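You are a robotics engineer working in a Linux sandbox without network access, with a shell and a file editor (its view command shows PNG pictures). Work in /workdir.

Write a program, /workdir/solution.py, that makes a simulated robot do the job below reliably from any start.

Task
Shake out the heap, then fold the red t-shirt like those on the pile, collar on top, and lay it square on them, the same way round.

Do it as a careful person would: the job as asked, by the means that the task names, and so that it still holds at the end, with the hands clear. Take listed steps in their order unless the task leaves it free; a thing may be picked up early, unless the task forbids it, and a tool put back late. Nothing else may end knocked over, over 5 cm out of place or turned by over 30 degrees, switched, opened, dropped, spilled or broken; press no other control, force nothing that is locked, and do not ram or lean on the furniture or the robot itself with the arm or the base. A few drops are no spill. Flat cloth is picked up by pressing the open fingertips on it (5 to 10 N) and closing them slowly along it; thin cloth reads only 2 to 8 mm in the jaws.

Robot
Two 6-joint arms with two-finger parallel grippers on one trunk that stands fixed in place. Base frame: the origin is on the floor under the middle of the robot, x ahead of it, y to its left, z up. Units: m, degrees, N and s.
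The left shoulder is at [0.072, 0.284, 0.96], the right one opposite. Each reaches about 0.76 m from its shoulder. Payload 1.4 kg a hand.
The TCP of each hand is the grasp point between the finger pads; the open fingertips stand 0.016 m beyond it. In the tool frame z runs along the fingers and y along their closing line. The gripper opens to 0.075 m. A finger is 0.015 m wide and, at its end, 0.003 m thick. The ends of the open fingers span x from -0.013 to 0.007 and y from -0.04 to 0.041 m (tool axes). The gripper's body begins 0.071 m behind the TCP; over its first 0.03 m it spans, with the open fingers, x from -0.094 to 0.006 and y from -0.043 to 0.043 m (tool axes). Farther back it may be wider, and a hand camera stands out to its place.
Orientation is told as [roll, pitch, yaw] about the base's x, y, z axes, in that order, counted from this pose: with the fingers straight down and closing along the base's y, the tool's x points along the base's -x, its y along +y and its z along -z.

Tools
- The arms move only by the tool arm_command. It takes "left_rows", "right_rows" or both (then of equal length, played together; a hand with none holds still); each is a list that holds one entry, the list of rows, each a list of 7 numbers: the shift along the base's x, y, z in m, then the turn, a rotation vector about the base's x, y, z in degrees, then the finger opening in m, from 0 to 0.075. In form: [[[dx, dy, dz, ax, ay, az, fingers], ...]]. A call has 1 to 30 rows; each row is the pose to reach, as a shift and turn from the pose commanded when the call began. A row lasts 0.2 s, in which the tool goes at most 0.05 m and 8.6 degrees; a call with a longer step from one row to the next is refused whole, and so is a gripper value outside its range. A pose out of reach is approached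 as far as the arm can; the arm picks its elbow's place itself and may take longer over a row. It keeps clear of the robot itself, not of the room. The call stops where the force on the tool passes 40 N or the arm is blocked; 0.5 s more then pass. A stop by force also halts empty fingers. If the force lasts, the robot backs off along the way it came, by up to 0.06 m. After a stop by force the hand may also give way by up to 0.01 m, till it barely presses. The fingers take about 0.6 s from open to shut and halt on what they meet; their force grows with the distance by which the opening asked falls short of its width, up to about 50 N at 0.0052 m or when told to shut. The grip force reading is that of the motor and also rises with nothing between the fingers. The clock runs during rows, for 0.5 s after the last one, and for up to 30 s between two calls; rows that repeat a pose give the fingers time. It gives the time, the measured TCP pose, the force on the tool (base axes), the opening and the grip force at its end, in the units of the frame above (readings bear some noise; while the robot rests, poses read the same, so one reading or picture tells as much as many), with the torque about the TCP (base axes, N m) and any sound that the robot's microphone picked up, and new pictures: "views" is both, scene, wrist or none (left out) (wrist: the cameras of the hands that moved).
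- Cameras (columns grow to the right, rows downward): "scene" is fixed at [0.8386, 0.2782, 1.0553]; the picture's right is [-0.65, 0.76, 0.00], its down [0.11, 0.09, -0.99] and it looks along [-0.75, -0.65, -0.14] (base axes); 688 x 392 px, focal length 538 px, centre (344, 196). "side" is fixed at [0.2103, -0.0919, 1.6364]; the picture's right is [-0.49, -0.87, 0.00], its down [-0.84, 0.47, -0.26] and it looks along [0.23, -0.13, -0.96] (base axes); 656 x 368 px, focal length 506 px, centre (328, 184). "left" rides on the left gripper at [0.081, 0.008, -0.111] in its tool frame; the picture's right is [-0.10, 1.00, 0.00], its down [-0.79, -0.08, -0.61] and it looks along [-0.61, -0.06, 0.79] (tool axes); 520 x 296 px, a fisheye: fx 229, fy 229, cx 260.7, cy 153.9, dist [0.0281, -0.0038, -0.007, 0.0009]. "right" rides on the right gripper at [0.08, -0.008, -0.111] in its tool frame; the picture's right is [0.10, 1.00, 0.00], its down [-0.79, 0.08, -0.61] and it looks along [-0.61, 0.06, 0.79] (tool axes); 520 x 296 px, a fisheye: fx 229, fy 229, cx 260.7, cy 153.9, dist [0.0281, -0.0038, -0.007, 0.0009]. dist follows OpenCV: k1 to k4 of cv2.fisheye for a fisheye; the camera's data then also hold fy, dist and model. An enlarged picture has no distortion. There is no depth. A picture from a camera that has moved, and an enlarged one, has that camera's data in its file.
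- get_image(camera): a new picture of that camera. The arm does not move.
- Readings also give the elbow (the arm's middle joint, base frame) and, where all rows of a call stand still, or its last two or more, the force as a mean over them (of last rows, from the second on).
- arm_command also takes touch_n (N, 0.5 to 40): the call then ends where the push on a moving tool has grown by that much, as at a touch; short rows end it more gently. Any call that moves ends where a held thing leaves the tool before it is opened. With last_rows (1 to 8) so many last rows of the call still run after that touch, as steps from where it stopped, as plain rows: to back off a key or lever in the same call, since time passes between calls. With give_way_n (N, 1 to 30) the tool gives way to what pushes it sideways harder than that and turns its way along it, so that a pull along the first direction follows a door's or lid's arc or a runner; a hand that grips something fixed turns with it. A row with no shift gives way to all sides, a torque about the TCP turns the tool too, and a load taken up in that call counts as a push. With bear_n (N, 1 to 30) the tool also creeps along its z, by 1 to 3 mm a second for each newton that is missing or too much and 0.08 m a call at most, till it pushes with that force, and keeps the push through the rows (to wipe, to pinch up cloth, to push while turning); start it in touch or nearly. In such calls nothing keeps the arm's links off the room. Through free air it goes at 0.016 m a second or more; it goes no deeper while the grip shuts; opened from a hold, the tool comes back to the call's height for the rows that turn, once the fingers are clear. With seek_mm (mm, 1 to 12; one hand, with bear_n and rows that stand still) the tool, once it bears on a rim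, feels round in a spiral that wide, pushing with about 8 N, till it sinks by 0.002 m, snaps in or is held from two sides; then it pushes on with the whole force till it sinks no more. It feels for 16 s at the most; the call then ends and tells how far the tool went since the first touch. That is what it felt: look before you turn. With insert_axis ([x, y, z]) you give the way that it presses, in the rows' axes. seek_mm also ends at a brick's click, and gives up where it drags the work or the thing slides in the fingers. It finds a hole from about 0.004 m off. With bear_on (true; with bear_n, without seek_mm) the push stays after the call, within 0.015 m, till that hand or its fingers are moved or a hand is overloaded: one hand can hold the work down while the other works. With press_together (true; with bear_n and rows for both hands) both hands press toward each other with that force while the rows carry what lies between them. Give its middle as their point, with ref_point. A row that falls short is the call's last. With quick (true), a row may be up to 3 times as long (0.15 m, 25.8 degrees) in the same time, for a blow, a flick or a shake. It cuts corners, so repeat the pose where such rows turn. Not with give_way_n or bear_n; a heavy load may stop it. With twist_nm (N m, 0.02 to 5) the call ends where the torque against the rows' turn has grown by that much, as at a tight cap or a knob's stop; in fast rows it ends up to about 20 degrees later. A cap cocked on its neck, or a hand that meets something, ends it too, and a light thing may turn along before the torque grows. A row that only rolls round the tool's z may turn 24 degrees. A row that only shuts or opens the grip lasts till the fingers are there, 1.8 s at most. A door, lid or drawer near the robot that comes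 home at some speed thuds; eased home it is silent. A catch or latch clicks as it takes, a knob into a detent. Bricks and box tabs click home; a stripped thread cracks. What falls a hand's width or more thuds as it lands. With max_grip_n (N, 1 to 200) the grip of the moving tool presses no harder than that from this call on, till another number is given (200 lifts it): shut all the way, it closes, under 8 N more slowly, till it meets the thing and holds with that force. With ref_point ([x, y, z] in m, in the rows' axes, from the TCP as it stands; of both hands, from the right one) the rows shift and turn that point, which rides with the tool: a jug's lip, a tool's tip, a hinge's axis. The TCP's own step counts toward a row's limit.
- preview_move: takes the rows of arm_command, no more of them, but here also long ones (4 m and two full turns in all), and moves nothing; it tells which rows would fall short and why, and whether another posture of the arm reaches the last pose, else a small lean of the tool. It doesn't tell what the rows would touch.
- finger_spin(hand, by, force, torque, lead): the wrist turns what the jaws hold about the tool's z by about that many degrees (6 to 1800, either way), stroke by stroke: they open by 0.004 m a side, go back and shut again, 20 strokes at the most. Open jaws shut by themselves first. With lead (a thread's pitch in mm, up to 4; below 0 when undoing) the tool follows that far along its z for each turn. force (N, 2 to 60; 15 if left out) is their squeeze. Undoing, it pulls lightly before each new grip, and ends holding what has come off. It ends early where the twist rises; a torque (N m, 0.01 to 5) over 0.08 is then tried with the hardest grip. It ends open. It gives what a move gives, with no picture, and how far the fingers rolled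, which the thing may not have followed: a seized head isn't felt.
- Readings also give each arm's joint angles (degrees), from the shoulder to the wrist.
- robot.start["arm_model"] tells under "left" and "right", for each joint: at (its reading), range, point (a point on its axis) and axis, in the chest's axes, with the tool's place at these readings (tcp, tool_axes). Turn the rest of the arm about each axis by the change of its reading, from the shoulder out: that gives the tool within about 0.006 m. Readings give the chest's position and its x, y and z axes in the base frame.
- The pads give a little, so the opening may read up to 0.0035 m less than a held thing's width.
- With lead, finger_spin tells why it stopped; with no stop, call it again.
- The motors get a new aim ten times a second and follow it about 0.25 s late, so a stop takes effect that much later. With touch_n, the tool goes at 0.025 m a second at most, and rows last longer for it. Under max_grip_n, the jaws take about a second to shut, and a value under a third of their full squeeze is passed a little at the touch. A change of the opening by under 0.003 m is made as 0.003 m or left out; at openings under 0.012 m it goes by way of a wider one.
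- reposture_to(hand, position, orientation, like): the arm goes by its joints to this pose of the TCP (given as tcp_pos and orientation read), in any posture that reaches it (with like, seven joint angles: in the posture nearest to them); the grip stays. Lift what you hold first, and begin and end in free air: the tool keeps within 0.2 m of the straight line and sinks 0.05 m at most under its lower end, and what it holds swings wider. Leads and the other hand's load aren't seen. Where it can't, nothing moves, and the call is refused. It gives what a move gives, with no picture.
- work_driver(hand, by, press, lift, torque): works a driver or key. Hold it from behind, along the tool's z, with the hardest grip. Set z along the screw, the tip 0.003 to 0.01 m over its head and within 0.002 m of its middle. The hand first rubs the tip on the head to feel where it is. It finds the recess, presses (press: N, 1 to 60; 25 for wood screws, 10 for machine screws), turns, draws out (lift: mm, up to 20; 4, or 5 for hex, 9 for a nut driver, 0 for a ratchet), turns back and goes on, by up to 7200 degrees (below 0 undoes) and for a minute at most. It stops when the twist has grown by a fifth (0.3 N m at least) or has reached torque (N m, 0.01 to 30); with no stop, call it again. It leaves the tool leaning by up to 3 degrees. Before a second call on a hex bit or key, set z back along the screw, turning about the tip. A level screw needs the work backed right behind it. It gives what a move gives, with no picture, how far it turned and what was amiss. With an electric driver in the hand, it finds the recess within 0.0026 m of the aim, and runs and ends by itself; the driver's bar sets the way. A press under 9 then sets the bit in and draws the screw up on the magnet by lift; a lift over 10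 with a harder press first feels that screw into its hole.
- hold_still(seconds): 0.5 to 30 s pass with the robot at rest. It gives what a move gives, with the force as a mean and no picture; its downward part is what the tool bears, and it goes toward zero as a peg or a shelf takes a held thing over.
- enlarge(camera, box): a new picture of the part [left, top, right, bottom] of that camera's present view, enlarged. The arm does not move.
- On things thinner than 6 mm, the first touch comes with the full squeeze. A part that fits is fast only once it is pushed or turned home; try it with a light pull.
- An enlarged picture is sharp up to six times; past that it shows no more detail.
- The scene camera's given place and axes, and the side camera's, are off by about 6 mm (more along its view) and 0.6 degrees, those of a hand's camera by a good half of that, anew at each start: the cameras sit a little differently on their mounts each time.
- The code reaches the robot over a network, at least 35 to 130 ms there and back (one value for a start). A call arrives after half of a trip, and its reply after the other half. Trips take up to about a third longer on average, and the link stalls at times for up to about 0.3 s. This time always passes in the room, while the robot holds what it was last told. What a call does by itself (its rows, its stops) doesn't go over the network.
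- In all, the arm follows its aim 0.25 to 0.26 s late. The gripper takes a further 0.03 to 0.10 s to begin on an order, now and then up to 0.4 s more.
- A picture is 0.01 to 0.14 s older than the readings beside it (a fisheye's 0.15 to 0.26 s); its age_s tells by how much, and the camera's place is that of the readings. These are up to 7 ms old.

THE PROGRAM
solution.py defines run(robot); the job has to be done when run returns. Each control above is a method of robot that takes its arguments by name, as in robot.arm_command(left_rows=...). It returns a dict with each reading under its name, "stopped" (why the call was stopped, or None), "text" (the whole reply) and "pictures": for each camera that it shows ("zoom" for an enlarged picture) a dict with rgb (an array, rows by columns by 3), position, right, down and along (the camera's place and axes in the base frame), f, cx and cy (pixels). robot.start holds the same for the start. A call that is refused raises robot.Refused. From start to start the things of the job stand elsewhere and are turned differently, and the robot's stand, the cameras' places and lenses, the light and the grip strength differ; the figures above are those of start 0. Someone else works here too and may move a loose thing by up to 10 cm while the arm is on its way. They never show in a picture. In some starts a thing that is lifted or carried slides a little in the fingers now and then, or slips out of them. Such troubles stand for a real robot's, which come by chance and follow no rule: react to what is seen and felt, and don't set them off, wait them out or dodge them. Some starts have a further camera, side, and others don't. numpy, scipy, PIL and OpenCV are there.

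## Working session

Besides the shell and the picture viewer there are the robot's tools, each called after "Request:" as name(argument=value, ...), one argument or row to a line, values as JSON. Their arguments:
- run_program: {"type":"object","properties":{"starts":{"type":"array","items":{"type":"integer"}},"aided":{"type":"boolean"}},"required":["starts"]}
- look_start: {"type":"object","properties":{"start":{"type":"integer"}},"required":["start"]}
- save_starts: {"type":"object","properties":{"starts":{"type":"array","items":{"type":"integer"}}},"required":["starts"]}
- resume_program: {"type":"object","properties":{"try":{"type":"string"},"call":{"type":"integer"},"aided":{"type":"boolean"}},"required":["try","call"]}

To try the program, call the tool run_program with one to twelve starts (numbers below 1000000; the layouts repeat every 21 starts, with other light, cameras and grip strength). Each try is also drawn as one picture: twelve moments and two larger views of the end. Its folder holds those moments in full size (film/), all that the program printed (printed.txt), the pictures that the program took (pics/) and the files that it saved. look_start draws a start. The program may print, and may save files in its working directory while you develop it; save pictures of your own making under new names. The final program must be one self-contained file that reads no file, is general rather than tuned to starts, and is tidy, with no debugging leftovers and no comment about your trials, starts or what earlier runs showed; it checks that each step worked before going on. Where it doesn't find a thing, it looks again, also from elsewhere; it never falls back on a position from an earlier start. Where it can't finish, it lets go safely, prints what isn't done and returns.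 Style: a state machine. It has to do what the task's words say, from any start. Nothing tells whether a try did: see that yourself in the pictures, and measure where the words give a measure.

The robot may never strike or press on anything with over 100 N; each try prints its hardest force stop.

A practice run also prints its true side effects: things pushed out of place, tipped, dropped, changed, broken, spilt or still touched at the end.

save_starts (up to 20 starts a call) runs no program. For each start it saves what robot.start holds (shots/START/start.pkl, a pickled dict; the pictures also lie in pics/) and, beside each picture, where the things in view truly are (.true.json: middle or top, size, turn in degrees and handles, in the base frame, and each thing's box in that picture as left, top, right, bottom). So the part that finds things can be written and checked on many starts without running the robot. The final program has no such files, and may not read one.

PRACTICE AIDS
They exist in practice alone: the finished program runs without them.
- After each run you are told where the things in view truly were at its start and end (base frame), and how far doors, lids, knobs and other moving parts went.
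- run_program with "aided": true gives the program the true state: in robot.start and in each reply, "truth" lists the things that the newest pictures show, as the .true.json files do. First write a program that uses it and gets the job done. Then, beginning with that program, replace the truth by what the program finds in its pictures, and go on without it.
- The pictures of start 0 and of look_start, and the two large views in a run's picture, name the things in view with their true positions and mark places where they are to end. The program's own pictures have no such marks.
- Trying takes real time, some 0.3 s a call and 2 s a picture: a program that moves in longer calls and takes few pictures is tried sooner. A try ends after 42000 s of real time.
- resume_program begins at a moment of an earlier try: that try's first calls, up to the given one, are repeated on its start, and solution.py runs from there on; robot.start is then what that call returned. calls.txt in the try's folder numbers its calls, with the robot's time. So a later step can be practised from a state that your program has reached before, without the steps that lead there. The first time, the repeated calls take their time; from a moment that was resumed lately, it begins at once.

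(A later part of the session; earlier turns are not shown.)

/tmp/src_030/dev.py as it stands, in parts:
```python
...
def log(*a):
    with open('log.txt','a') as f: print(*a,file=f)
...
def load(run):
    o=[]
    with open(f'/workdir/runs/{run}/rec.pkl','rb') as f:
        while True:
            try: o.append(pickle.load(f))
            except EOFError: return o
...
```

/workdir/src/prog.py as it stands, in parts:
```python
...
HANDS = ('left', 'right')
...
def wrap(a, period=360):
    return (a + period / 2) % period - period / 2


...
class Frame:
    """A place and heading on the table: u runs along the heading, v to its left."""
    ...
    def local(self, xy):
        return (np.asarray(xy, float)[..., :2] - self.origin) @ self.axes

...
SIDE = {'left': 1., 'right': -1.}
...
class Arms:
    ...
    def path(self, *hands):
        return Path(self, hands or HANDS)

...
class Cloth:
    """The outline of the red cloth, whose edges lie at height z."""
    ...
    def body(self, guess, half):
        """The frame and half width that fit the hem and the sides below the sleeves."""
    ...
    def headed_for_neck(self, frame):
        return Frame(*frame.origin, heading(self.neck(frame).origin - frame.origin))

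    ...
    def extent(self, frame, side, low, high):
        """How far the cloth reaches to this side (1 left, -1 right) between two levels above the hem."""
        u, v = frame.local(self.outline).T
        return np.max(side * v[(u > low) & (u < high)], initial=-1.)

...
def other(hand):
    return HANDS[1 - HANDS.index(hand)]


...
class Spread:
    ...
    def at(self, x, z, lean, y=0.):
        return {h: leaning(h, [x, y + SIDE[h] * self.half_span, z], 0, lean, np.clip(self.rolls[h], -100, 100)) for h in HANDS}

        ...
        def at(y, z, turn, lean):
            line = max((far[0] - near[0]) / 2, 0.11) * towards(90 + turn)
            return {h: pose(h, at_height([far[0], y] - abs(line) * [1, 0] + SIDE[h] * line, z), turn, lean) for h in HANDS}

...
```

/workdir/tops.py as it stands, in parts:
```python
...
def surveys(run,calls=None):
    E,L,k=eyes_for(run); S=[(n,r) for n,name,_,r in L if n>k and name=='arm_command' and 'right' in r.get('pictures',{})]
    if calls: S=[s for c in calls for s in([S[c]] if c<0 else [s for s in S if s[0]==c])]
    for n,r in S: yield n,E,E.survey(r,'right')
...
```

View /workdir/view/a.jpg

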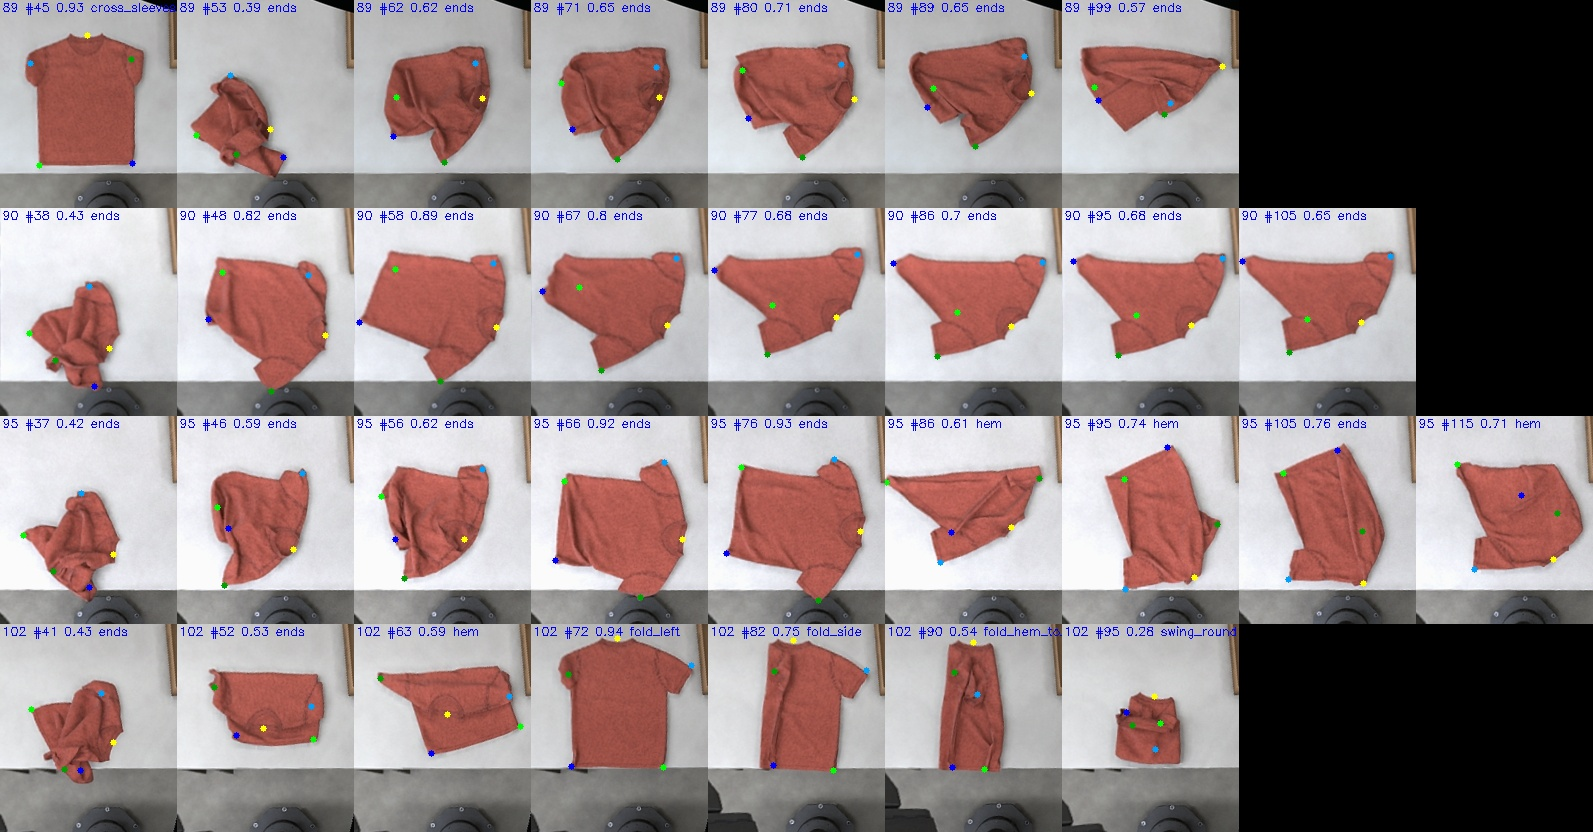

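```bash
cd /workdir; cat > /tmp/e3.py <<'E'
"""e3.py RUN:N,... : red's truth corners in the yellow shirt's frame after the lay and at the end"""
import sys; sys.path.insert(0,'/workdir/src')
from dev import *
from prog import Frame,wrap
for R in sys.argv[1].split(','):
    run,s=R.split(':'); R=f'{run}_start{s}'; L=load(R); T={}; last=None
    for n,name,kw,r in L:
        new={t['name'][:8]:t for t in r.get('truth',[])}; T.update(new)
        red,y,b=T.get('red t-sh'),T.get('folded y'),T.get('folded b')
        if 'red t-sh' in new and y and red['centre'][2]>.78 and red['lies_open']>.22:
            F=Frame(*y['centre'][:2],y['yaw']+90)
            if np.linalg.norm(F.local(red['centre']))>.07: continue
            c=F.local(red['corners']); k=np.lexsort((c[:,1]<0,c[:,0]<0)); key=tuple(np.round(c[k].ravel()*200))
            if key==last: continue
            last=key; print(s,'#%d'%n,'FL,FR,NL,NR mm',*[str(np.round(p*1000).astype(int)) for p in c[k]],'neck',np.round(F.local(red['neck'])*1000),'top %.3f'%red['top_z'],'blue',np.round(F.local(b['centre'])*1000),round(wrap(b['yaw']-y['yaw'])))
E
cp /tmp/e3.py tools_tmp; python3 /tmp/e3.py 029:66,029:67,029:71,029:73,029:79,030:86,030:93,030:99,030:101,030:103 | cut -c1-170
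```

```text
66 #81 FL,FR,NL,NR mm [73 80] [ 63 -88] [-119   68] [-113  -74] neck [78. -9.] top 0.830 blue [ 2. -6.] -2
66 #86 FL,FR,NL,NR mm [73 80] [ 64 -87] [-120   70] [-116  -73] neck [77. -9.] top 0.830 blue [ -1. -10.] -3
66 #91 FL,FR,NL,NR mm [73 80] [ 63 -88] [-120   69] [-118  -72] neck [ 77. -10.] top 0.829 blue [ -1. -14.] -3
66 #92 FL,FR,NL,NR mm [74 80] [ 62 -88] [-112   78] [-117  -72] neck [ 78. -10.] top 0.829 blue [-1.  7.] -1
66 #93 FL,FR,NL,NR mm [76 76] [ 62 -92] [-110   77] [-118  -73] neck [ 78. -13.] top 0.830 blue [-7.  6.] 0
67 #109 FL,FR,NL,NR mm [102  86] [106 -65] [-75  93] [-87 -81] neck [105.  16.] top 0.866 blue [-1. -8.] -2
67 #110 FL,FR,NL,NR mm [89 90] [ 99 -65] [-105   90] [-118  -75] neck [97. 16.] top 0.824 blue [-1. -8.] -2
67 #115 FL,FR,NL,NR mm [90 89] [ 97 -66] [-104   92] [-119  -73] neck [98. 14.] top 0.824 blue [-1. -9.] -3
67 #116 FL,FR,NL,NR mm [90 89] [ 98 -66] [-105   91] [-119  -74] neck [98. 14.] top 0.824 blue [-1. -9.] -3
67 #120 FL,FR,NL,NR mm [87 90] [ 98 -67] [-105   83] [-120  -74] neck [98. 14.] top 0.824 blue [-1. -9.] -3
67 #121 FL,FR,NL,NR mm [88 89] [100 -67] [-101   82] [-119  -74] neck [98. 13.] top 0.828 blue [-1.  9.] -3
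67 #122 FL,FR,NL,NR mm [90 86] [ 99 -70] [-95  83] [-120  -74] neck [99. 11.] top 0.830 blue [-4.  9.] -2
67 #123 FL,FR,NL,NR mm [96 80] [ 99 -70] [-100   86] [-120  -75] neck [99. 11.] top 0.828 blue [-4.  9.] -2
71 #88 FL,FR,NL,NR mm [99 66] [  78 -100] [-102   75] [-117  -65] neck [ 81. -43.] top 0.834 blue [ 1. -8.] -2
71 #93 FL,FR,NL,NR mm [97 66] [  78 -100] [-103   75] [-113  -73] neck [ 81. -43.] top 0.834 blue [ -1. -10.] -2
71 #94 FL,FR,NL,NR mm [98 65] [  77 -100] [-103   75] [-112  -72] neck [ 81. -44.] top 0.834 blue [ -0. -12.] -3
71 #99 FL,FR,NL,NR mm [98 66] [  78 -100] [-102   75] [-112  -72] neck [ 81. -42.] top 0.834 blue [ -0. -12.] -2
71 #100 FL,FR,NL,NR mm [97 67] [ 79 -99] [-103   75] [-114  -73] neck [ 81. -42.] top 0.833 blue [ 1. -4.] 0
71 #101 FL,FR,NL,NR mm [98 66] [  79 -100] [-103   76] [-114  -72] neck [ 81. -43.] top 0.833 blue [-0.  1.] 1
73 #80 FL,FR,NL,NR mm [75 80] [  99 -108] [-99  66] [-99 -85] neck [103. -53.] top 0.831 blue [-1. -9.] -3
73 #82 FL,FR,NL,NR mm [76 80] [  99 -108] [-100   67] [-98 -88] neck [103. -52.] top 0.825 blue [-1. -8.] -3
73 #83 FL,FR,NL,NR mm [59 85] [ 92 -93] [-112   65] [-104  -95] neck [ 86. -38.] top 0.837 blue [-3. -7.] 2
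73 #84 FL,FR,NL,NR mm [89 96] [114 -48] [-89  75] [-60 -85] neck [102.   7.] top 0.887 blue [-3. -7.] 2
73 #85 FL,FR,NL,NR mm [ 77 101] [109 -41] [-130   72] [-107  -81] neck [92. 12.] top 0.830 blue [-3. -7.] 2
73 #90 FL,FR,NL,NR mm [ 78 102] [107 -42] [-132   74] [-111  -78] neck [92. 12.] top 0.829 blue [-4. -5.] 1
73 #91 FL,FR,NL,NR mm [ 78 101] [108 -41] [-133   73] [-111  -80] neck [93. 13.] top 0.829 blue [-2. -1.] 2
73 #95 FL,FR,NL,NR mm [ 75 102] [108 -41] [-133   73] [-111  -80] neck [93. 13.] top 0.828 blue [-2. -1.] 2
73 #96 FL,FR,NL,NR mm [ 76 100] [108 -43] [-132   71] [-111  -81] neck [92. 11.] top 0.827 blue [-4.  8.] 5
73 #97 FL,FR,NL,NR mm [76 99] [108 -43] [-131   73] [-112  -80] neck [92. 10.] top 0.827 blue [-4.  8.] 5
73 #98 FL,FR,NL,NR mm [ 76 100] [107 -43] [-133   73] [-112  -79] neck [92. 11.] top 0.828 blue [-4.  8.] 5
73 #101 FL,FR,NL,NR mm [ 76 100] [107 -43] [-132   73] [-112  -79] neck [92. 11.] top 0.827 blue [-4.  8.] 5
73 #102 FL,FR,NL,NR mm [78 99] [108 -44] [-130   72] [-112  -81] neck [93. 10.] top 0.828 blue [-6. 10.] 6
73 #103 FL,FR,NL,NR mm [78 97] [108 -46] [-130   73] [-112  -81] neck [93.  9.] top 0.828 blue [-7. 15.] 7
73 #108 FL,FR,NL,NR mm [79 98] [108 -45] [-130   75] [-112  -79] neck [93.  9.] top 0.828 blue [-8. 16.] 6
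73 #109 FL,FR,NL,NR mm [79 97] [109 -46] [-131   73] [-112  -80] neck [94.  8.] top 0.828 blue [-7. 14.] 6
79 #104 FL,FR,NL,NR mm [79 81] [ 82 -87] [-128   63] [-118  -86] neck [91. -9.] top 0.828 blue [-1. -8.] -3
79 #108 FL,FR,NL,NR mm [80 81] [104 -64] [-128   64] [-119  -84] neck [91. -9.] top 0.827 blue [ 1. -6.] -3
79 #109 FL,FR,NL,NR mm [80 81] [ 81 -87] [-128   64] [-119  -85] neck [90. -9.] top 0.827 blue [ 1. -3.] -3
79 #110 FL,FR,NL,NR mm [80 81] [104 -64] [-129   63] [-118  -85] neck [90. -8.] top 0.827 blue [-2. -9.] -2
79 #115 FL,FR,NL,NR mm [80 81] [104 -64] [-130   62] [-119  -86] neck [90. -9.] top 0.827 blue [1. 7.] 0
79 #116 FL,FR,NL,NR mm [81 80] [ 81 -88] [-130   64] [-121  -85] neck [90. -9.] top 0.827 blue [-1.  7.] 1
79 #121 FL,FR,NL,NR mm [80 81] [103 -65] [-131   63] [-121  -87] neck [90. -9.] top 0.827 blue [ 1. 12.] 2
79 #122 FL,FR,NL,NR mm [77 81] [103 -65] [-134   59] [-122  -89] neck [88. -9.] top 0.826 blue [-5.  9.] 2
86 #88 FL,FR,NL,NR mm [123  69] [ 106 -103] [-97  94] [-121  -67] neck [117. -51.] top 0.834 blue [-2. -9.] -3
86 #92 FL,FR,NL,NR mm [123  70] [  97 -109] [-94  95] [-120  -67] neck [117. -51.] top 0.823 blue [-2. -9.] -3
86 #93 FL,FR,NL,NR mm [104  69] [  87 -105] [-81 111] [-119  -91] neck [ 93. -51.] top 0.844 blue [-2. -9.] -3
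86 #95 FL,FR,NL,NR mm [93 95] [109 -83] [-136   89] [-109 -103] neck [105. -26.] top 0.827 blue [-2. -9.] -3
86 #98 FL,FR,NL,NR mm [93 95] [108 -83] [-136   87] [-119  -95] neck [105. -26.] top 0.821 blue [-2. -9.] -3
86 #99 FL,FR,NL,NR mm [92 95] [108 -82] [-140   88] [-130  -85] neck [104. -26.] top 0.823 blue [-2. -9.] -3
86 #100 FL,FR,NL,NR mm [89 96] [108 -81] [-141   87] [-132  -86] neck [103. -25.] top 0.822 blue [-2. -9.] -3
86 #105 FL,FR,NL,NR mm [88 92] [110 -84] [-143   85] [-134  -89] neck [103. -28.] top 0.820 blue [-23.  47.] 15
86 #107 FL,FR,NL,NR mm [88 92] [110 -84] [-141   85] [-137  -89] neck [103. -28.] top 0.820 blue [-23.  47.] 15
86 #108 FL,FR,NL,NR mm [88 92] [109 -85] [-133   83] [-138  -88] neck [102. -28.] top 0.819 blue [-22.  46.] 14
86 #109 FL,FR,NL,NR mm [87 93] [110 -84] [-142   78] [-136  -90] neck [102. -28.] top 0.819 blue [-19.  51.] 15
86 #112 FL,FR,NL,NR mm [88 93] [110 -83] [-142   75] [-113 -110] neck [103. -28.] top 0.821 blue [-18.  51.] 15
86 #113 FL,FR,NL,NR mm [87 93] [109 -83] [-142   80] [-115 -110] neck [101. -27.] top 0.819 blue [-22.  48.] 14
93 #70 FL,FR,NL,NR mm [140 119] [  97 -108] [ -9 104] [-33 -98] neck [123. -71.] top 0.927 blue [-0. -8.] -3
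93 #71 FL,FR,NL,NR mm [124 124] [  94 -112] [-81  99] [-119  -77] neck [117. -64.] top 0.824 blue [-0. -8.] -3
93 #75 FL,FR,NL,NR mm [124 124] [  94 -112] [-72 104] [-113  -81] neck [117. -64.] top 0.818 blue [-0. -8.] -3
93 #76 FL,FR,NL,NR mm [122 125] [  93 -112] [-90  97] [-108  -79] neck [114. -63.] top 0.820 blue [ 1. -6.] -3
93 #77 FL,FR,NL,NR mm [122 124] [  93 -111] [-90 100] [-122  -76] neck [115. -62.] top 0.816 blue [ 1. -6.] -3
93 #81 FL,FR,NL,NR mm [122 124] [  93 -111] [-90  99] [-120  -78] neck [115. -62.] top 0.816 blue [ 1. -6.] -3
93 #82 FL,FR,NL,NR mm [108 131] [  87 -116] [-84 117] [-119  -78] neck [109. -65.] top 0.841 blue [ 0. -6.] -3
93 #83 FL,FR,NL,NR mm [102 110] [ 102 -109] [-30 119] [ -76 -103] neck [120. -75.] top 0.905 blue [ 0. -6.] -3
93 #84 FL,FR,NL,NR mm [ 91 106] [  85 -119] [-87 109] [-143  -87] neck [104. -80.] top 0.821 blue [ 0. -6.] -3
93 #85 FL,FR,NL,NR mm [ 91 106] [  86 -119] [-87 109] [-146  -88] neck [104. -80.] top 0.821 blue [ 0. -6.] -3
93 #88 FL,FR,NL,NR mm [ 83 113] [  94 -115] [-90 102] [-120 -112] neck [109. -78.] top 0.823 blue [ 0. -6.] -3
93 #89 FL,FR,NL,NR mm [ 82 114] [  94 -115] [-90 103] [-120 -112] neck [109. -78.] top 0.824 blue [ 0. -6.] -3
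93 #90 FL,FR,NL,NR mm [ 78 111] [  97 -111] [-102   84] [-120 -113] neck [108. -72.] top 0.828 blue [ 0. -6.] -3
99 #74 FL,FR,NL,NR mm [141  85] [130 -88] [-45  90] [-58 -84] neck [127. -11.] top 0.885 blue [ 1. -8.] -3
99 #75 FL,FR,NL,NR mm [129  91] [120 -92] [-88  83] [-102  -87] neck [123.  -5.] top 0.819 blue [ 1. -8.] -3
99 #78 FL,FR,NL,NR mm [129  90] [120 -92] [-88  82] [-102  -88] neck [123.  -6.] top 0.817 blue [ 1. -8.] -3
99 #79 FL,FR,NL,NR mm [129  90] [120 -92] [-90  82] [-105  -87] neck [123.  -5.] top 0.817 blue [ 1. -8.] -3
99 #80 FL,FR,NL,NR mm [129  90] [120 -92] [-89  83] [-105  -87] neck [123.  -6.] top 0.817 blue [ 1. -8.] -3
99 #84 FL,FR,NL,NR mm [127  90] [119 -93] [-90  83] [-105  -87] neck [122.  -6.] top 0.817 blue [ 1. -7.] -2
99 #85 FL,FR,NL,NR mm [128  91] [119 -92] [-90  83] [-105  -87] neck [122.  -5.] top 0.817 blue [ 2. -8.] -2
99 #88 FL,FR,NL,NR mm [128  87] [126 -86] [-94  71] [-106  -87] neck [122.  -8.] top 0.817 blue [2. 1.] -2
99 #89 FL,FR,NL,NR mm [128  89] [127 -85] [-89  81] [-104  -88] neck [122.  -7.] top 0.817 blue [2. 6.] -1
101 #104 FL,FR,NL,NR mm [93 77] [107 -78] [-109   87] [-136  -78] neck [ 99. -22.] top 0.829 blue [-0. -8.] -3
101 #110 FL,FR,NL,NR mm [92 78] [108 -75] [-109   86] [-135  -79] neck [ 99. -21.] top 0.829 blue [ -1. -11.] -2
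101 #113 FL,FR,NL,NR mm [92 77] [107 -76] [-109   86] [-136  -78] neck [ 98. -22.] top 0.829 blue [ -0. -10.] -2
101 #114 FL,FR,NL,NR mm [92 78] [108 -76] [-110   86] [-135  -80] neck [ 99. -20.] top 0.828 blue [-0.  1.] 1
103 #105 FL,FR,NL,NR mm [131  95] [145 -64] [-27  94] [-44 -97] neck [146. -55.] top 0.915 blue [-0. -8.] -3
103 #106 FL,FR,NL,NR mm [114 111] [119 -99] [-85  91] [-113  -89] neck [119. -49.] top 0.824 blue [-0. -8.] -3
```

```bash
cd /workdir; python3 /tmp/q1.py 030 93 fold_in_half,turn_round,check_turn,check_stack; cp view/a.jpg view/b.jpg; python3 /tmp/q1.py 029 71,73,79 fold_in_half,turn_round,check_turn,check_stack; python3 -c "
import cv2,numpy as np
a=cv2.imread('view/b.jpg'); b=cv2.imread('view/a.jpg'); im=np.vstack([a,b]); cv2.imwrite('view/a.jpg',cv2.resize(im,None,fx=.75,fy=.75,interpolation=cv2.INTER_AREA))"; grep -n "== stack" -A16 runs/030_start93/log.txt | grep -v truth | cut -c1-200
```

```text
160:== stack call 65 t 244 min 82
161-#66 t246.6 8s | r [ 0.337 -0.021  1.346] F[ 0 -1 -3] w0.0 g44 
163-    find_cloth . . -> area 0.041 len 0.242 hem 0.00
164-    find_parcel <prog.TopView object at 0x7fb98c987c50> -> Box([ 0.504  0.047 82.037] [0.194 0.211])
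165-  > lay_on_pile . . Box([  0.504   0.047 172.037] [0.211 0.194]) 0.740 Box([ 0.421 -0.228  3.667] [0.208 0.174])
166-#67 t251.3 16s | l [0.602 0.13  0.814] F[-3  1  0] w49.6 g0 | r [ 0.585 -0.051  0.818] F[-8 -3  0] w50.5 g0 
171-    offset left [0.604 0.114 0.748] [ 0.005 -0.001]
172-    offset right [ 0.582 -0.045  0.748] [ 0. -0.]
173-#68 t254.0 48s | l [0.61  0.129 0.766] F[-5  2  5] w49.6 g0 | r [ 0.583 -0.051  0.76 ] F[-3 -2  3] w50.3 g0 
174-#69 t257.3 196s | l [0.602 0.13  0.767] F[-6  1  0] w1.8 g58 | r [ 0.574 -0.052  0.767] F[ 3  0 -1] w4.2 g58 
175-#70 t264.1 286s | l [ 0.407 -0.13   0.901] F[ 2 -2  0] w1.8 g58 | r [ 0.408 -0.321  0.911] F[ 4 -3 -1] w4.1 g58 
176-#71 t269.1 187s | l [ 0.292 -0.026  0.932] F[ 0 -4 -1] w34.7 g0 | r [ 0.289 -0.328  0.898] F[ 0  1 -2] w35.0 g0 
```

View /workdir/view/a.jpg

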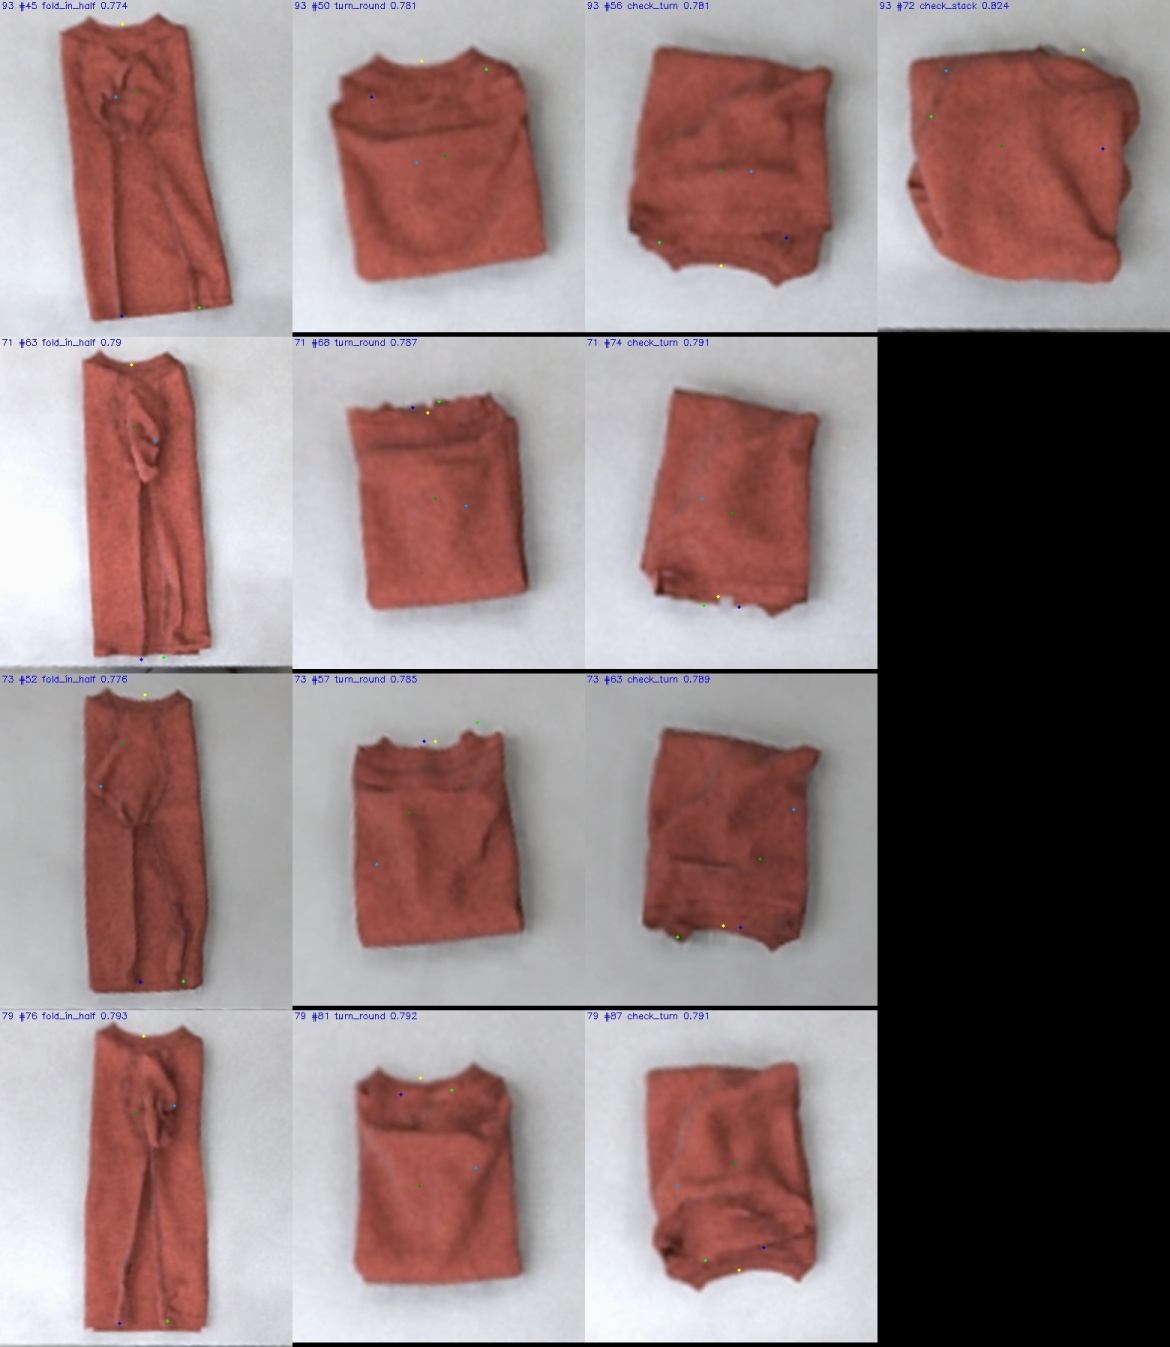

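```bash
cd /workdir; for R in 029_start66 029_start67 029_start79 030_start99 030_start101 029_start71 029_start73 030_start86 030_start93 030_start103; do echo $R $(grep -m1 "> lay_on_pile" runs/$R/log.txt | cut -c20-75); awk '/> lay_on_pile/{c++} /== check_stack/{exit} c>=1&&/^#/&&/g[1-9]/' runs/$R/log.txt | sed 's/F\[[^]]*\]//g' | cut -c1-120; done
```

```text
029_start66 ox([ 0.486 0.025 -178.082] [0.199 0.156]) 0.740 Box
#79 t284.6 349s | l [0.563 0.111 0.767]  w5.1 g9 | r [ 0.567 -0.054  0.769]  w5.7 g51 
#80 t291.2 205s | l [ 0.361 -0.142  0.851]  w4.9 g7 | r [ 0.374 -0.312  0.856]  w5.4 g51 
029_start67 ox([ 0.51 -0.013 -177.449] [0.204 0.18 ]) 0.740 Box
#107 t366.2 42s | l [0.597 0.072 0.765]  w49.9 g0 | r [ 0.6   -0.094  0.762]  w50.4 g1 
#108 t369.7 100s | l [0.59  0.074 0.773]  w7.4 g16 | r [ 0.591 -0.096  0.767]  w5.0 g10 
#109 t376.4 189s | l [ 0.355 -0.159  0.848]  w7.0 g14 | r [ 0.361 -0.336  0.852]  w5.0 g10 
029_start79 ox([ 0.486 -0.01 -174.547] [0.21 0.157]) 0.740 Box
#102 t351.3 95s | l [0.563 0.079 0.769]  w6.4 g15 | r [ 0.577 -0.084  0.766]  w4.4 g51 
#103 t358.1 159s | l [ 0.349 -0.156  0.85 ]  w6.2 g13 | r [ 0.355 -0.323  0.852]  w4.1 g51 
030_start99 Box([ 0.488 0.006 178.951] [0.212 0.165]) 0.740 Box(
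#73 t270.3 512s | l [0.588 0.083 0.768]  w3.2 g7 | r [ 0.586 -0.07   0.779]  w5.0 g50 
#74 t277.1 279s | l [ 0.372 -0.145  0.88 ]  w2.9 g6 | r [ 0.378 -0.312  0.885]  w5.0 g50 
030_start101 Box([ 0.497 0.035 172.196] [0.209 0.168]) 0.740 Box(
#102 t348.4 128s | l [0.592 0.102 0.774]  w6.8 g21 | r [ 0.576 -0.056  0.774]  w7.6 g26 
#103 t355.2 232s | l [ 0.372 -0.143  0.88 ]  w6.4 g19 | r [ 0.38  -0.309  0.882]  w7.2 g24 
029_start71 ox([ 0.489 0.038 170.36 ] [0.199 0.151]) 0.740 Box([
#86 t300.6 103s | l [0.58  0.103 0.77 ]  w2.6 g59 | r [ 0.557 -0.057  0.768]  w4.6 g59 
#87 t307.5 226s | l [ 0.362 -0.15   0.863]  w2.5 g59 | r [ 0.372 -0.311  0.865]  w4.4 g59 
029_start73 ox([ 0.527 0.045 175.251] [0.194 0.157]) 0.740 Box([
#77 t272.6 51s | l [0.617 0.118 0.76 ]  w49.6 g1 | r [ 0.604 -0.039  0.766]  w49.6 g0 
#78 t275.4 111s | l [0.61  0.118 0.769]  w2.0 g53 | r [ 0.598 -0.04   0.771]  w8.4 g20 
#79 t282.0 176s | l [ 0.38  -0.148  0.853]  w2.0 g53 | r [ 0.387 -0.31   0.855]  w8.1 g20 
030_start86 Box([ 0.485 0.013 169.272] [0.216 0.173]) 0.740 Box(
#86 t314.2 159s | l [0.583 0.077 0.77 ]  w5.1 g11 | r [ 0.567 -0.076  0.792]  w7.0 g26 
#87 t321.0 255s | l [ 0.419 -0.141  0.93 ]  w4.6 g8 | r [ 0.433 -0.316  0.935]  w6.2 g23 
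030_start93 Box([ 0.504 0.047 172.037] [0.211 0.194]) 0.740 Box(
#69 t257.3 196s | l [0.602 0.13  0.767]  w1.8 g58 | r [ 0.574 -0.052  0.767]  w4.2 g58 
#70 t264.1 286s | l [ 0.407 -0.13   0.901]  w1.8 g58 | r [ 0.408 -0.321  0.911]  w4.1 g58 
030_start103 Box([ 0.485 0.008 176.208] [0.22 0.17]) 0.740 Box([
#104 t372.4 208s | l [0.591 0.083 0.77 ]  w2.5 g10 | r [ 0.575 -0.082  0.768]  w6.2 g30 
#105 t379.0 196s | l [ 0.384 -0.143  0.897]  w2.4 g10 | r [ 0.386 -0.316  0.903]  w6.2 g28 
```

```bash
cd /workdir; awk '/== fold_left/{c++} c>=1' runs/030_start98/log.txt | grep -v "cardboard\|folded [yb]" | sed 's/F\[[^]]*\]//g' | cut -c1-250 | head -40; python3 /tmp/q1.py 030 98,94,102 fold_left,fold_right,fold_in_half,turn_round,check_turn
```

```text
== fold_left call 64 t 203 min 30
#65 t204.6 5s | r [ 0.362 -0.051  1.349]  w0.0 g44  stops so far: 3
     truth red [0.544, -0.004, 0.744] [[0.317, -0.153, 0.744], [0.325, 0.154, 0.742], [0.625, 0.17, 0.741], [0.651, -0.242, 0.743]] [0.738, -0.003, 0.742] 0.94 0.77
    find_cloth . . -> area 0.141 len 0.436 hem 0.96
  > fold_side . . Frame([ 0.317 -0.005  0.126]) left
#66 t210.2 19s | l [0.511 0.354 0.928]  w35.0 g0 | r [0.342 0.145 0.814]  w35.0 g0  stops so far: 3
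     truth red [0.544, -0.004, 0.744] [[0.317, -0.153, 0.744], [0.325, 0.154, 0.742], [0.625, 0.17, 0.741], [0.651, -0.242, 0.743]] [0.738, -0.003, 0.742] 0.94 0.77
     truth glass dome [0.475, 0.755, 0.851] -90.0 0
    offset right [0.342 0.147 0.742] [-0.     0.002]
#67 t212.8 59s | l [0.511 0.353 0.928]  w35.0 g0 | r [0.343 0.15  0.762]  w35.0 g0  stops so far: 3
#68 t216.0 165s | l [0.511 0.353 0.928]  w35.0 g0 | r [0.341 0.148 0.768]  w2.8 g58  stops so far: 3
#69 t219.7 196s | l [0.636 0.161 0.818]  w35.0 g0 | r [0.34  0.118 0.779]  w2.8 g58  stops so far: 3
     truth red [0.538, 0.0, 0.744] [[0.308, -0.142, 0.744], [0.321, 0.123, 0.766], [0.62, 0.175, 0.741], [0.641, -0.24, 0.743]] [0.734, -0.001, 0.742] 0.92 0.775
    offset left [0.639 0.175 0.742] [0.013 0.001]
#70 t222.5 134s | l [0.643 0.163 0.758]  w35.0 g0 | r [0.34  0.117 0.778]  w2.8 g58 stopped in row 7 (left hand): the force on the tool passed its limit at 40 N (the readings are from after the stop); the commanded pose is now the measured one stops 
fold_left: stopped in row 7 (left hand): the force on the tool passed its limit at 40 N (the readings are from after the stop); the commanded pose is now the measured one
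#71 t224.5 87s | l [0.627 0.163 0.884]  w30.1 g0 | r [0.33  0.085 0.872]  w29.8 g0  stops so far: 4, the hardest at 40 N
== fold_left call 71 t 224 min 41
#72 t230.1 19s | l [0.385 0.346 1.221]  w0.0 g45 | r [ 0.367 -0.047  1.344]  w0.0 g40  stops so far: 4, the hardest at 40 N
     truth red [0.54, 0.002, 0.744] [[0.308, -0.142, 0.744], [0.325, 0.171, 0.742], [0.623, 0.178, 0.741], [0.641, -0.24, 0.743]] [0.735, -0.002, 0.742] 0.95 0.77
    find_cloth . . -> area 0.142 len 0.440 hem 0.94
  > fold_side . . Frame([ 0.312  0.012 -2.313]) left
#73 t235.5 19s | l [0.515 0.355 0.941]  w35.0 g0 | r [0.343 0.16  0.814]  w35.0 g0  stops so far: 4, the hardest at 40 N
     truth red [0.54, 0.002, 0.744] [[0.308, -0.142, 0.744], [0.325, 0.171, 0.742], [0.623, 0.178, 0.741], [0.641, -0.24, 0.743]] [0.735, -0.002, 0.742] 0.95 0.77
     truth glass dome [0.475, 0.755, 0.851] -90.0 0
    offset right [0.343 0.16  0.742] [-0.002  0.002]
#74 t237.8 41s | l [0.515 0.355 0.941]  w35.0 g0 | r [0.341 0.165 0.763]  w35.0 g0  stops so far: 4, the hardest at 40 N
#75 t245.7 353s | l [0.515 0.354 0.94 ]  w35.0 g0 | r [0.342 0.163 0.775]  w2.8 g58  stops so far: 4, the hardest at 40 N
#76 t249.2 147s | l [0.646 0.166 0.837]  w35.0 g0 | r [0.336 0.132 0.776]  w2.8 g58  stops so far: 4, the hardest at 40 N
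     truth red [0.532, 0.009, 0.744] [[0.297, -0.125, 0.744], [0.324, 0.142, 0.767], [0.622, 0.183, 0.741], [0.626, -0.236, 0.744]] [0.729, 0.0, 0.742] 0.92 0.771
    offset left [0.64  0.179 0.742] [ 0.002 -0.028]
#77 t251.6 99s | l [0.651 0.138 0.77 ]  w35.0 g0 | r [0.336 0.132 0.776]  w2.8 g58  stops so far: 4, the hardest at 40 N
#78 t254.9 184s | l [0.644 0.138 0.777]  w3.4 g20 | r [0.336 0.132 0.777]  w2.8 g58  stops so far: 4, the hardest at 40 N
#79 t260.9 218s | l [0.516 0.352 0.931]  w24.5 g0 | r [ 0.333 -0.071  0.87 ]  w24.8 g0  stops so far: 4, the hardest at 40 N
== fold_right call 79 t 261 min 59
#80 t266.3 19s | l [0.385 0.348 1.222]  w0.0 g44 | r [ 0.361 -0.048  1.348]  w0.0 g45  stops so far: 4, the hardest at 40 N
     truth red [0.533, -0.018, 0.747] [[0.3, -0.125, 0.745], [0.315, 0.066, 0.758], [0.625, 0.046, 0.751], [0.63, -0.23, 0.745]] [0.726, 0.01, 0.742] 0.71 0.788
    find_cloth . . -> area 0.103 len 0.440 hem 0.96
    widths 1 [0.081, 0.079, 0.077, 0.066, 0.056, 0.058]
starting over: a side is not folded straight
```

View /workdir/view/a.jpg

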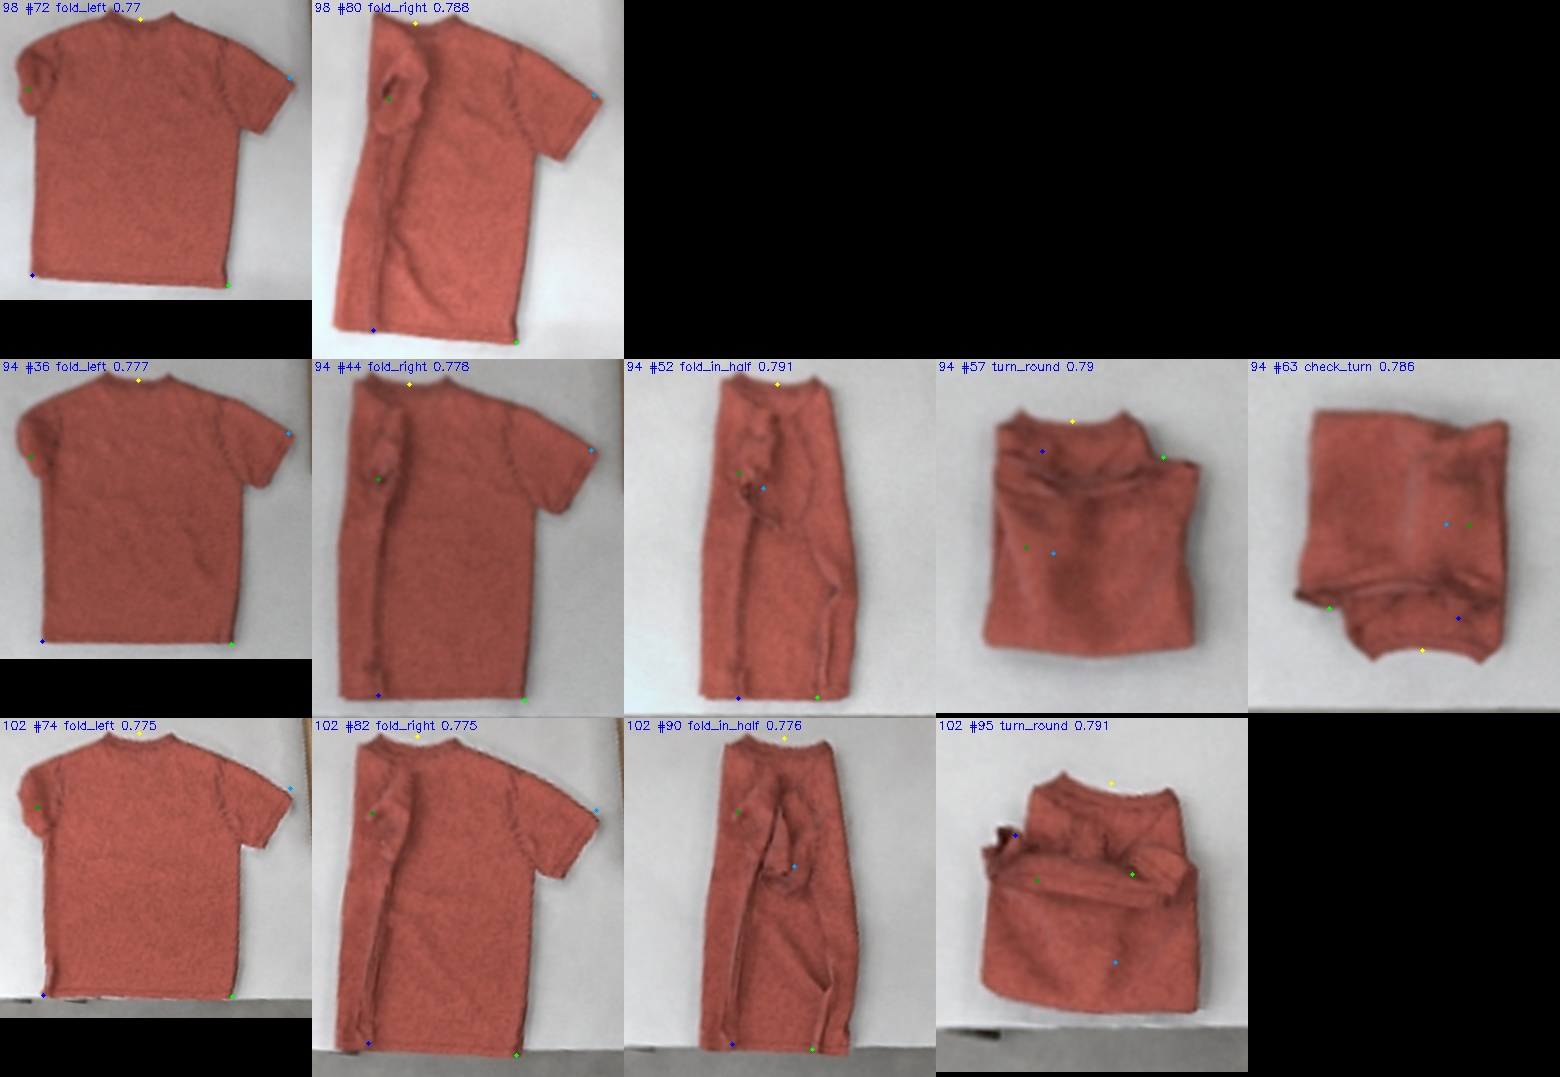

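```bash
cd /workdir; cat > /tmp/f1.py <<'E'
import sys,os,re; sys.path.insert(0,'/workdir')
from tops import *
run=sys.argv[1]
for s in sys.argv[2].split(','):
    R=f'{run}_start{s}'; txt=open(f'/workdir/runs/{R}/log.txt').read().split('\n'); n=0; st=''; F={}; calls={}; cur=None
    for l in txt:
        if l.startswith('#'):
            n=int(l[1:].split()[0])
            if cur is not None and st in('fold_left','fold_right'): cur['w']=[max(a,float(b)) if float(b)<12 else a for a,b in zip(cur['w'],re.findall(r' w(\d+\.\d)',l))] if len(re.findall(r' w(\d+\.\d)',l))==2 else cur['w']
        if l.startswith('=='): st=l.split()[1]; cur=None
        if 'find_cloth' in l and st.startswith('fold'): calls[st]=n
        if '> fold_side' in l: v=[float(x) for x in re.findall(r'-?\d+\.\d*',l)]; cur=F[l.split()[-1]]=dict(frame=Frame(*v[:3]),off={},w=[0,0],n=calls[st])
        if ' offset ' in l and cur is not None: v=[float(x) for x in re.findall(r'-?\d+\.\d*',l)]; cur['off'][l.split()[1]]=(v[:2],v[-2:])
    if 'fold_in_half' not in calls: continue
    (_,E,v),=surveys(R,[calls['fold_in_half']]); c=Cloth(E,v); strip,half=c.body(F['right']['frame'],.09); hem=Frame(*strip.origin,F['right']['frame'].angle)
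    # frame from the shirt's own middle line
    fr=c.headed_for_neck(F['right']['frame'])
    for h in HANDS:
        f=F[h]; sd=SIDE[h]; p,o=f['off'][h]; hp,ho=f['off'][other(h)]; uv=f['frame'].local(p)
        print(s,h[0],'hemx %.2f'%f['frame'].origin[0],'hold %.3f %.3f'%(uv[0],sd*uv[1]),'off out/x %+3.0f %+3.0f'%(1000*sd*o[1],1000*o[0]),'helper %+3.0f'%(1000*sd*ho[1]),'w',f['w'][::int(sd)],'half mm',[round(1000*c.extent(fr,sd,u,u+.02)) for u in(.01,.1,.2,.27,.33,.38)])
E
cp /tmp/f1.py tools_tmp; python3 /tmp/f1.py 030 86,93,94,99,101,102,103,104
```

```text
86 l hemx 0.30 hold 0.327 0.171 off out/x +10  -1 helper  +6 w [4.1, 2.2] half mm [76, 73, 73, 74, 76, 81]
86 r hemx 0.30 hold 0.296 0.188 off out/x  -3 +39 helper +10 w [2.7, 2.7] half mm [122, 121, 114, 105, 102, 97]
93 l hemx 0.31 hold 0.318 0.204 off out/x  +2  +4 helper  +4 w [3.1, 4.5] half mm [80, 84, 87, 89, 91, 90]
93 r hemx 0.30 hold 0.312 0.225 off out/x  +2  -6 helper  -0 w [2.0, 2.2] half mm [123, 112, 98, 93, 93, 89]
94 l hemx 0.38 hold 0.308 0.175 off out/x  +2  +0 helper  +4 w [4.6, 2.0] half mm [84, 87, 89, 80, 78, 74]
94 r hemx 0.38 hold 0.311 0.231 off out/x  +2  +0 helper  +2 w [3.4, 3.0] half mm [113, 117, 112, 97, 86, 76]
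99 l hemx 0.30 hold 0.322 0.217 off out/x  +8  -3 helper  +2 w [4.3, 3.2] half mm [79, 83, 83, 82, 81, 78]
99 r hemx 0.30 hold 0.307 0.216 off out/x  +4  -2 helper  +8 w [2.5, 2.9] half mm [108, 100, 90, 86, 83, 79]
101 l hemx 0.31 hold 0.322 0.222 off out/x  +6 +11 helper  +2 w [1.6, 2.4] half mm [72, 76, 75, 77, 75, 74]
101 r hemx 0.30 hold 0.310 0.203 off out/x  +4  +2 helper  +4 w [2.8, 3.2] half mm [108, 106, 97, 89, 89, 88]
102 l hemx 0.40 hold 0.289 0.171 off out/x  -2  -0 helper +11 w [4.5, 2.9] half mm [86, 87, 87, 81, 80, 79]
102 r hemx 0.39 hold 0.299 0.230 off out/x  -5  -0 helper  +2 w [1.6, 3.2] half mm [114, 118, 109, 94, 81, 70]
103 l hemx 0.31 hold 0.310 0.216 off out/x  +8  +3 helper +12 w [3.2, 3.8] half mm [65, 74, 80, 82, 85, 86]
103 r hemx 0.30 hold 0.310 0.195 off out/x  -6  +4 helper  +2 w [2.9, 2.5] half mm [120, 112, 101, 90, 86, 81]
104 l hemx 0.32 hold 0.313 0.212 off out/x  +8  -1 helper  +2 w [1.7, 2.4] half mm [84, 88, 85, 85, 86, 84]
104 r hemx 0.31 hold 0.334 0.191 off out/x  +8  -4 helper  -0 w [4.1, 4.4] half mm [115, 112, 105, 99, 98, 94]
```

```bash
cd /workdir; cat > /tmp/p1.py <<'E'
import sys,re; sys.path.insert(0,'/workdir/src')
import numpy as np
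from prog import wrap
np.set_printoptions(precision=0,suppress=True)
for R in sys.argv[1].split(','):
    run,s=R.split(':'); txt=open(f'/workdir/runs/{run}_start{s}/log.txt').read().split('\n'); st=''; want=None; out={'fetch_pile':[],'return_pile':[]}
    for l in txt:
        if l.startswith('=='): st=l.split()[1]
        if 'plan_slide' in l:
            v=[float(x) for x in re.findall(r'-?\d+\.\d*',l)]; at=np.array(v[:3]); goal=np.array(v[5:8])
            f=lambda d:'%+.0f,%+.0f,%+.0f'%(d[0]*1e3,d[1]*1e3,wrap(d[2]))
            if want is not None and out[st]: out[st][-1]+=' err '+f(at-want)
            want=None if 'None' in l else np.array(v[-3:])
            out[st].append('END '+f(at-goal) if want is None else '%.0fcm/%.0f'%(100*np.linalg.norm((want-at)[:2]),want[2]-at[2]))
    for k in sys.argv[2].split(','): print(s,k[:5],' | '.join(out[k+'_pile']))
E
cp /tmp/p1.py tools_tmp; python3 /tmp/p1.py 029:66,029:67,029:71,029:73,029:79,030:86,030:93,030:94,030:99,030:101,030:103 return;  python3 /tmp/p1.py 029:66,029:67,029:71,029:73,029:79,030:86,030:93,030:94,030:99,030:101,030:103,030:104 fetch
```

```text
66 retur 30cm/-13 err -17,-2,+0 | 30cm/36 err -13,-19,-4 | END -15,-12,-4
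67 retur 29cm/0 err +4,-2,-2 | 29cm/22 err +1,-16,-5 | END +1,-15,-5
71 retur 16cm/-5 err -15,-5,-2 | 25cm/-12 err -15,-8,-3 | END -15,-8,-3
73 retur 23cm/14 err -53,+2,-5 | 11cm/-5 err -5,+0,-4 | 26cm/1 err -7,+14,+3 | 2cm/-0 err -2,+6,-2 | END -6,+4,+1
79 retur 10cm/20 err +9,-18,+2 | 28cm/-25 err +12,-13,-2 | 18cm/32 err +25,-14,+1 | END +24,-13,+0
86 retur 25cm/-56 err +27,+29,-6 | 14cm/-21 err -1,-10,-9 | 28cm/59 err +35,-32,-0 | END +35,-31,-0 | END +34,-28,-1
93 retur 29cm/-43 err -24,+51,+2 | 10cm/-35 err -2,+15,-1 | 12cm/-9 err -13,+4,-3 | 24cm/59 err -24,+58,-10 | 6cm/6 err -9,+25,-4 | 3cm/6 err +4,+3,-5 | END +30,+12,-7
94 retur 27cm/9 err +6,+83,-4 | 13cm/-23 err -9,+6,+1 | 28cm/12 err -28,+6,-3 | 3cm/-1 err +2,-1,-7 | END +0,-2,-8
99 retur 27cm/-3 err -29,-7,+4 | 25cm/13 err +14,-15,-4 | END +14,-15,-4
101 retur 29cm/-3 err -4,-1,-1 | 22cm/-3 err +1,-8,-2 | END +1,-8,-2
103 retur 28cm/-4
66 fetch 30cm/-35 err +5,+1,+1 | 30cm/7 err +8,-4,+5 | END +9,-5,+5
67 fetch 29cm/-30 err +0,+4,+4 | 28cm/5 err +6,-12,+4 | 1cm/-4 err +3,-10,+2 | END +2,-10,+3
71 fetch 24cm/5 err +7,-8,+4 | 20cm/10 err +4,-7,+4 | END +4,-7,+4
73 fetch 29cm/-2 err +6,-1,+1 | 30cm/7 err +10,-7,+6 | 2cm/-5 err +15,-8,+2 | END +15,-8,+2
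79 fetch 29cm/-46 err +7,+2,-5 | 17cm/6 err +1,-12,+4 | 20cm/10 err +2,-12,+3 | END +2,-12,+3
86 fetch 28cm/-20 err +10,+0,+11 | 23cm/31 err +23,-18,+7 | 16cm/3 err +11,-11,+3 | 2cm/-3 err +8,-9,+1 | END +8,-9,+1
93 fetch 27cm/1 err +11,-9,+4 | 28cm/19 err +1,-8,+4 | END +1,-8,+4
94 fetch 30cm/-2 err +5,-12,+6 | 30cm/1 err +8,-8,+6 | 3cm/-5 err +8,-9,+2 | END +8,-9,+2
99 fetch 26cm/-42 err +6,-3,-2 | 27cm/25 err +0,-12,+5 | 1cm/-4 err -2,-10,+3 | END -2,-9,+3
101 fetch 26cm/21 err +4,-11,+7 | 27cm/-21 err +2,+0,+4 | END +2,+0,+4
103 fetch 27cm/-36 err +6,-4,-1 | 27cm/24 err -1,-12,+5 | 1cm/-4 err -5,-9,+3 | END -5,-8,+3
104 fetch 29cm/-12 err +14,-9,+3 | 28cm/20 err -1,-10,+5 | END -1,-10,+4
```

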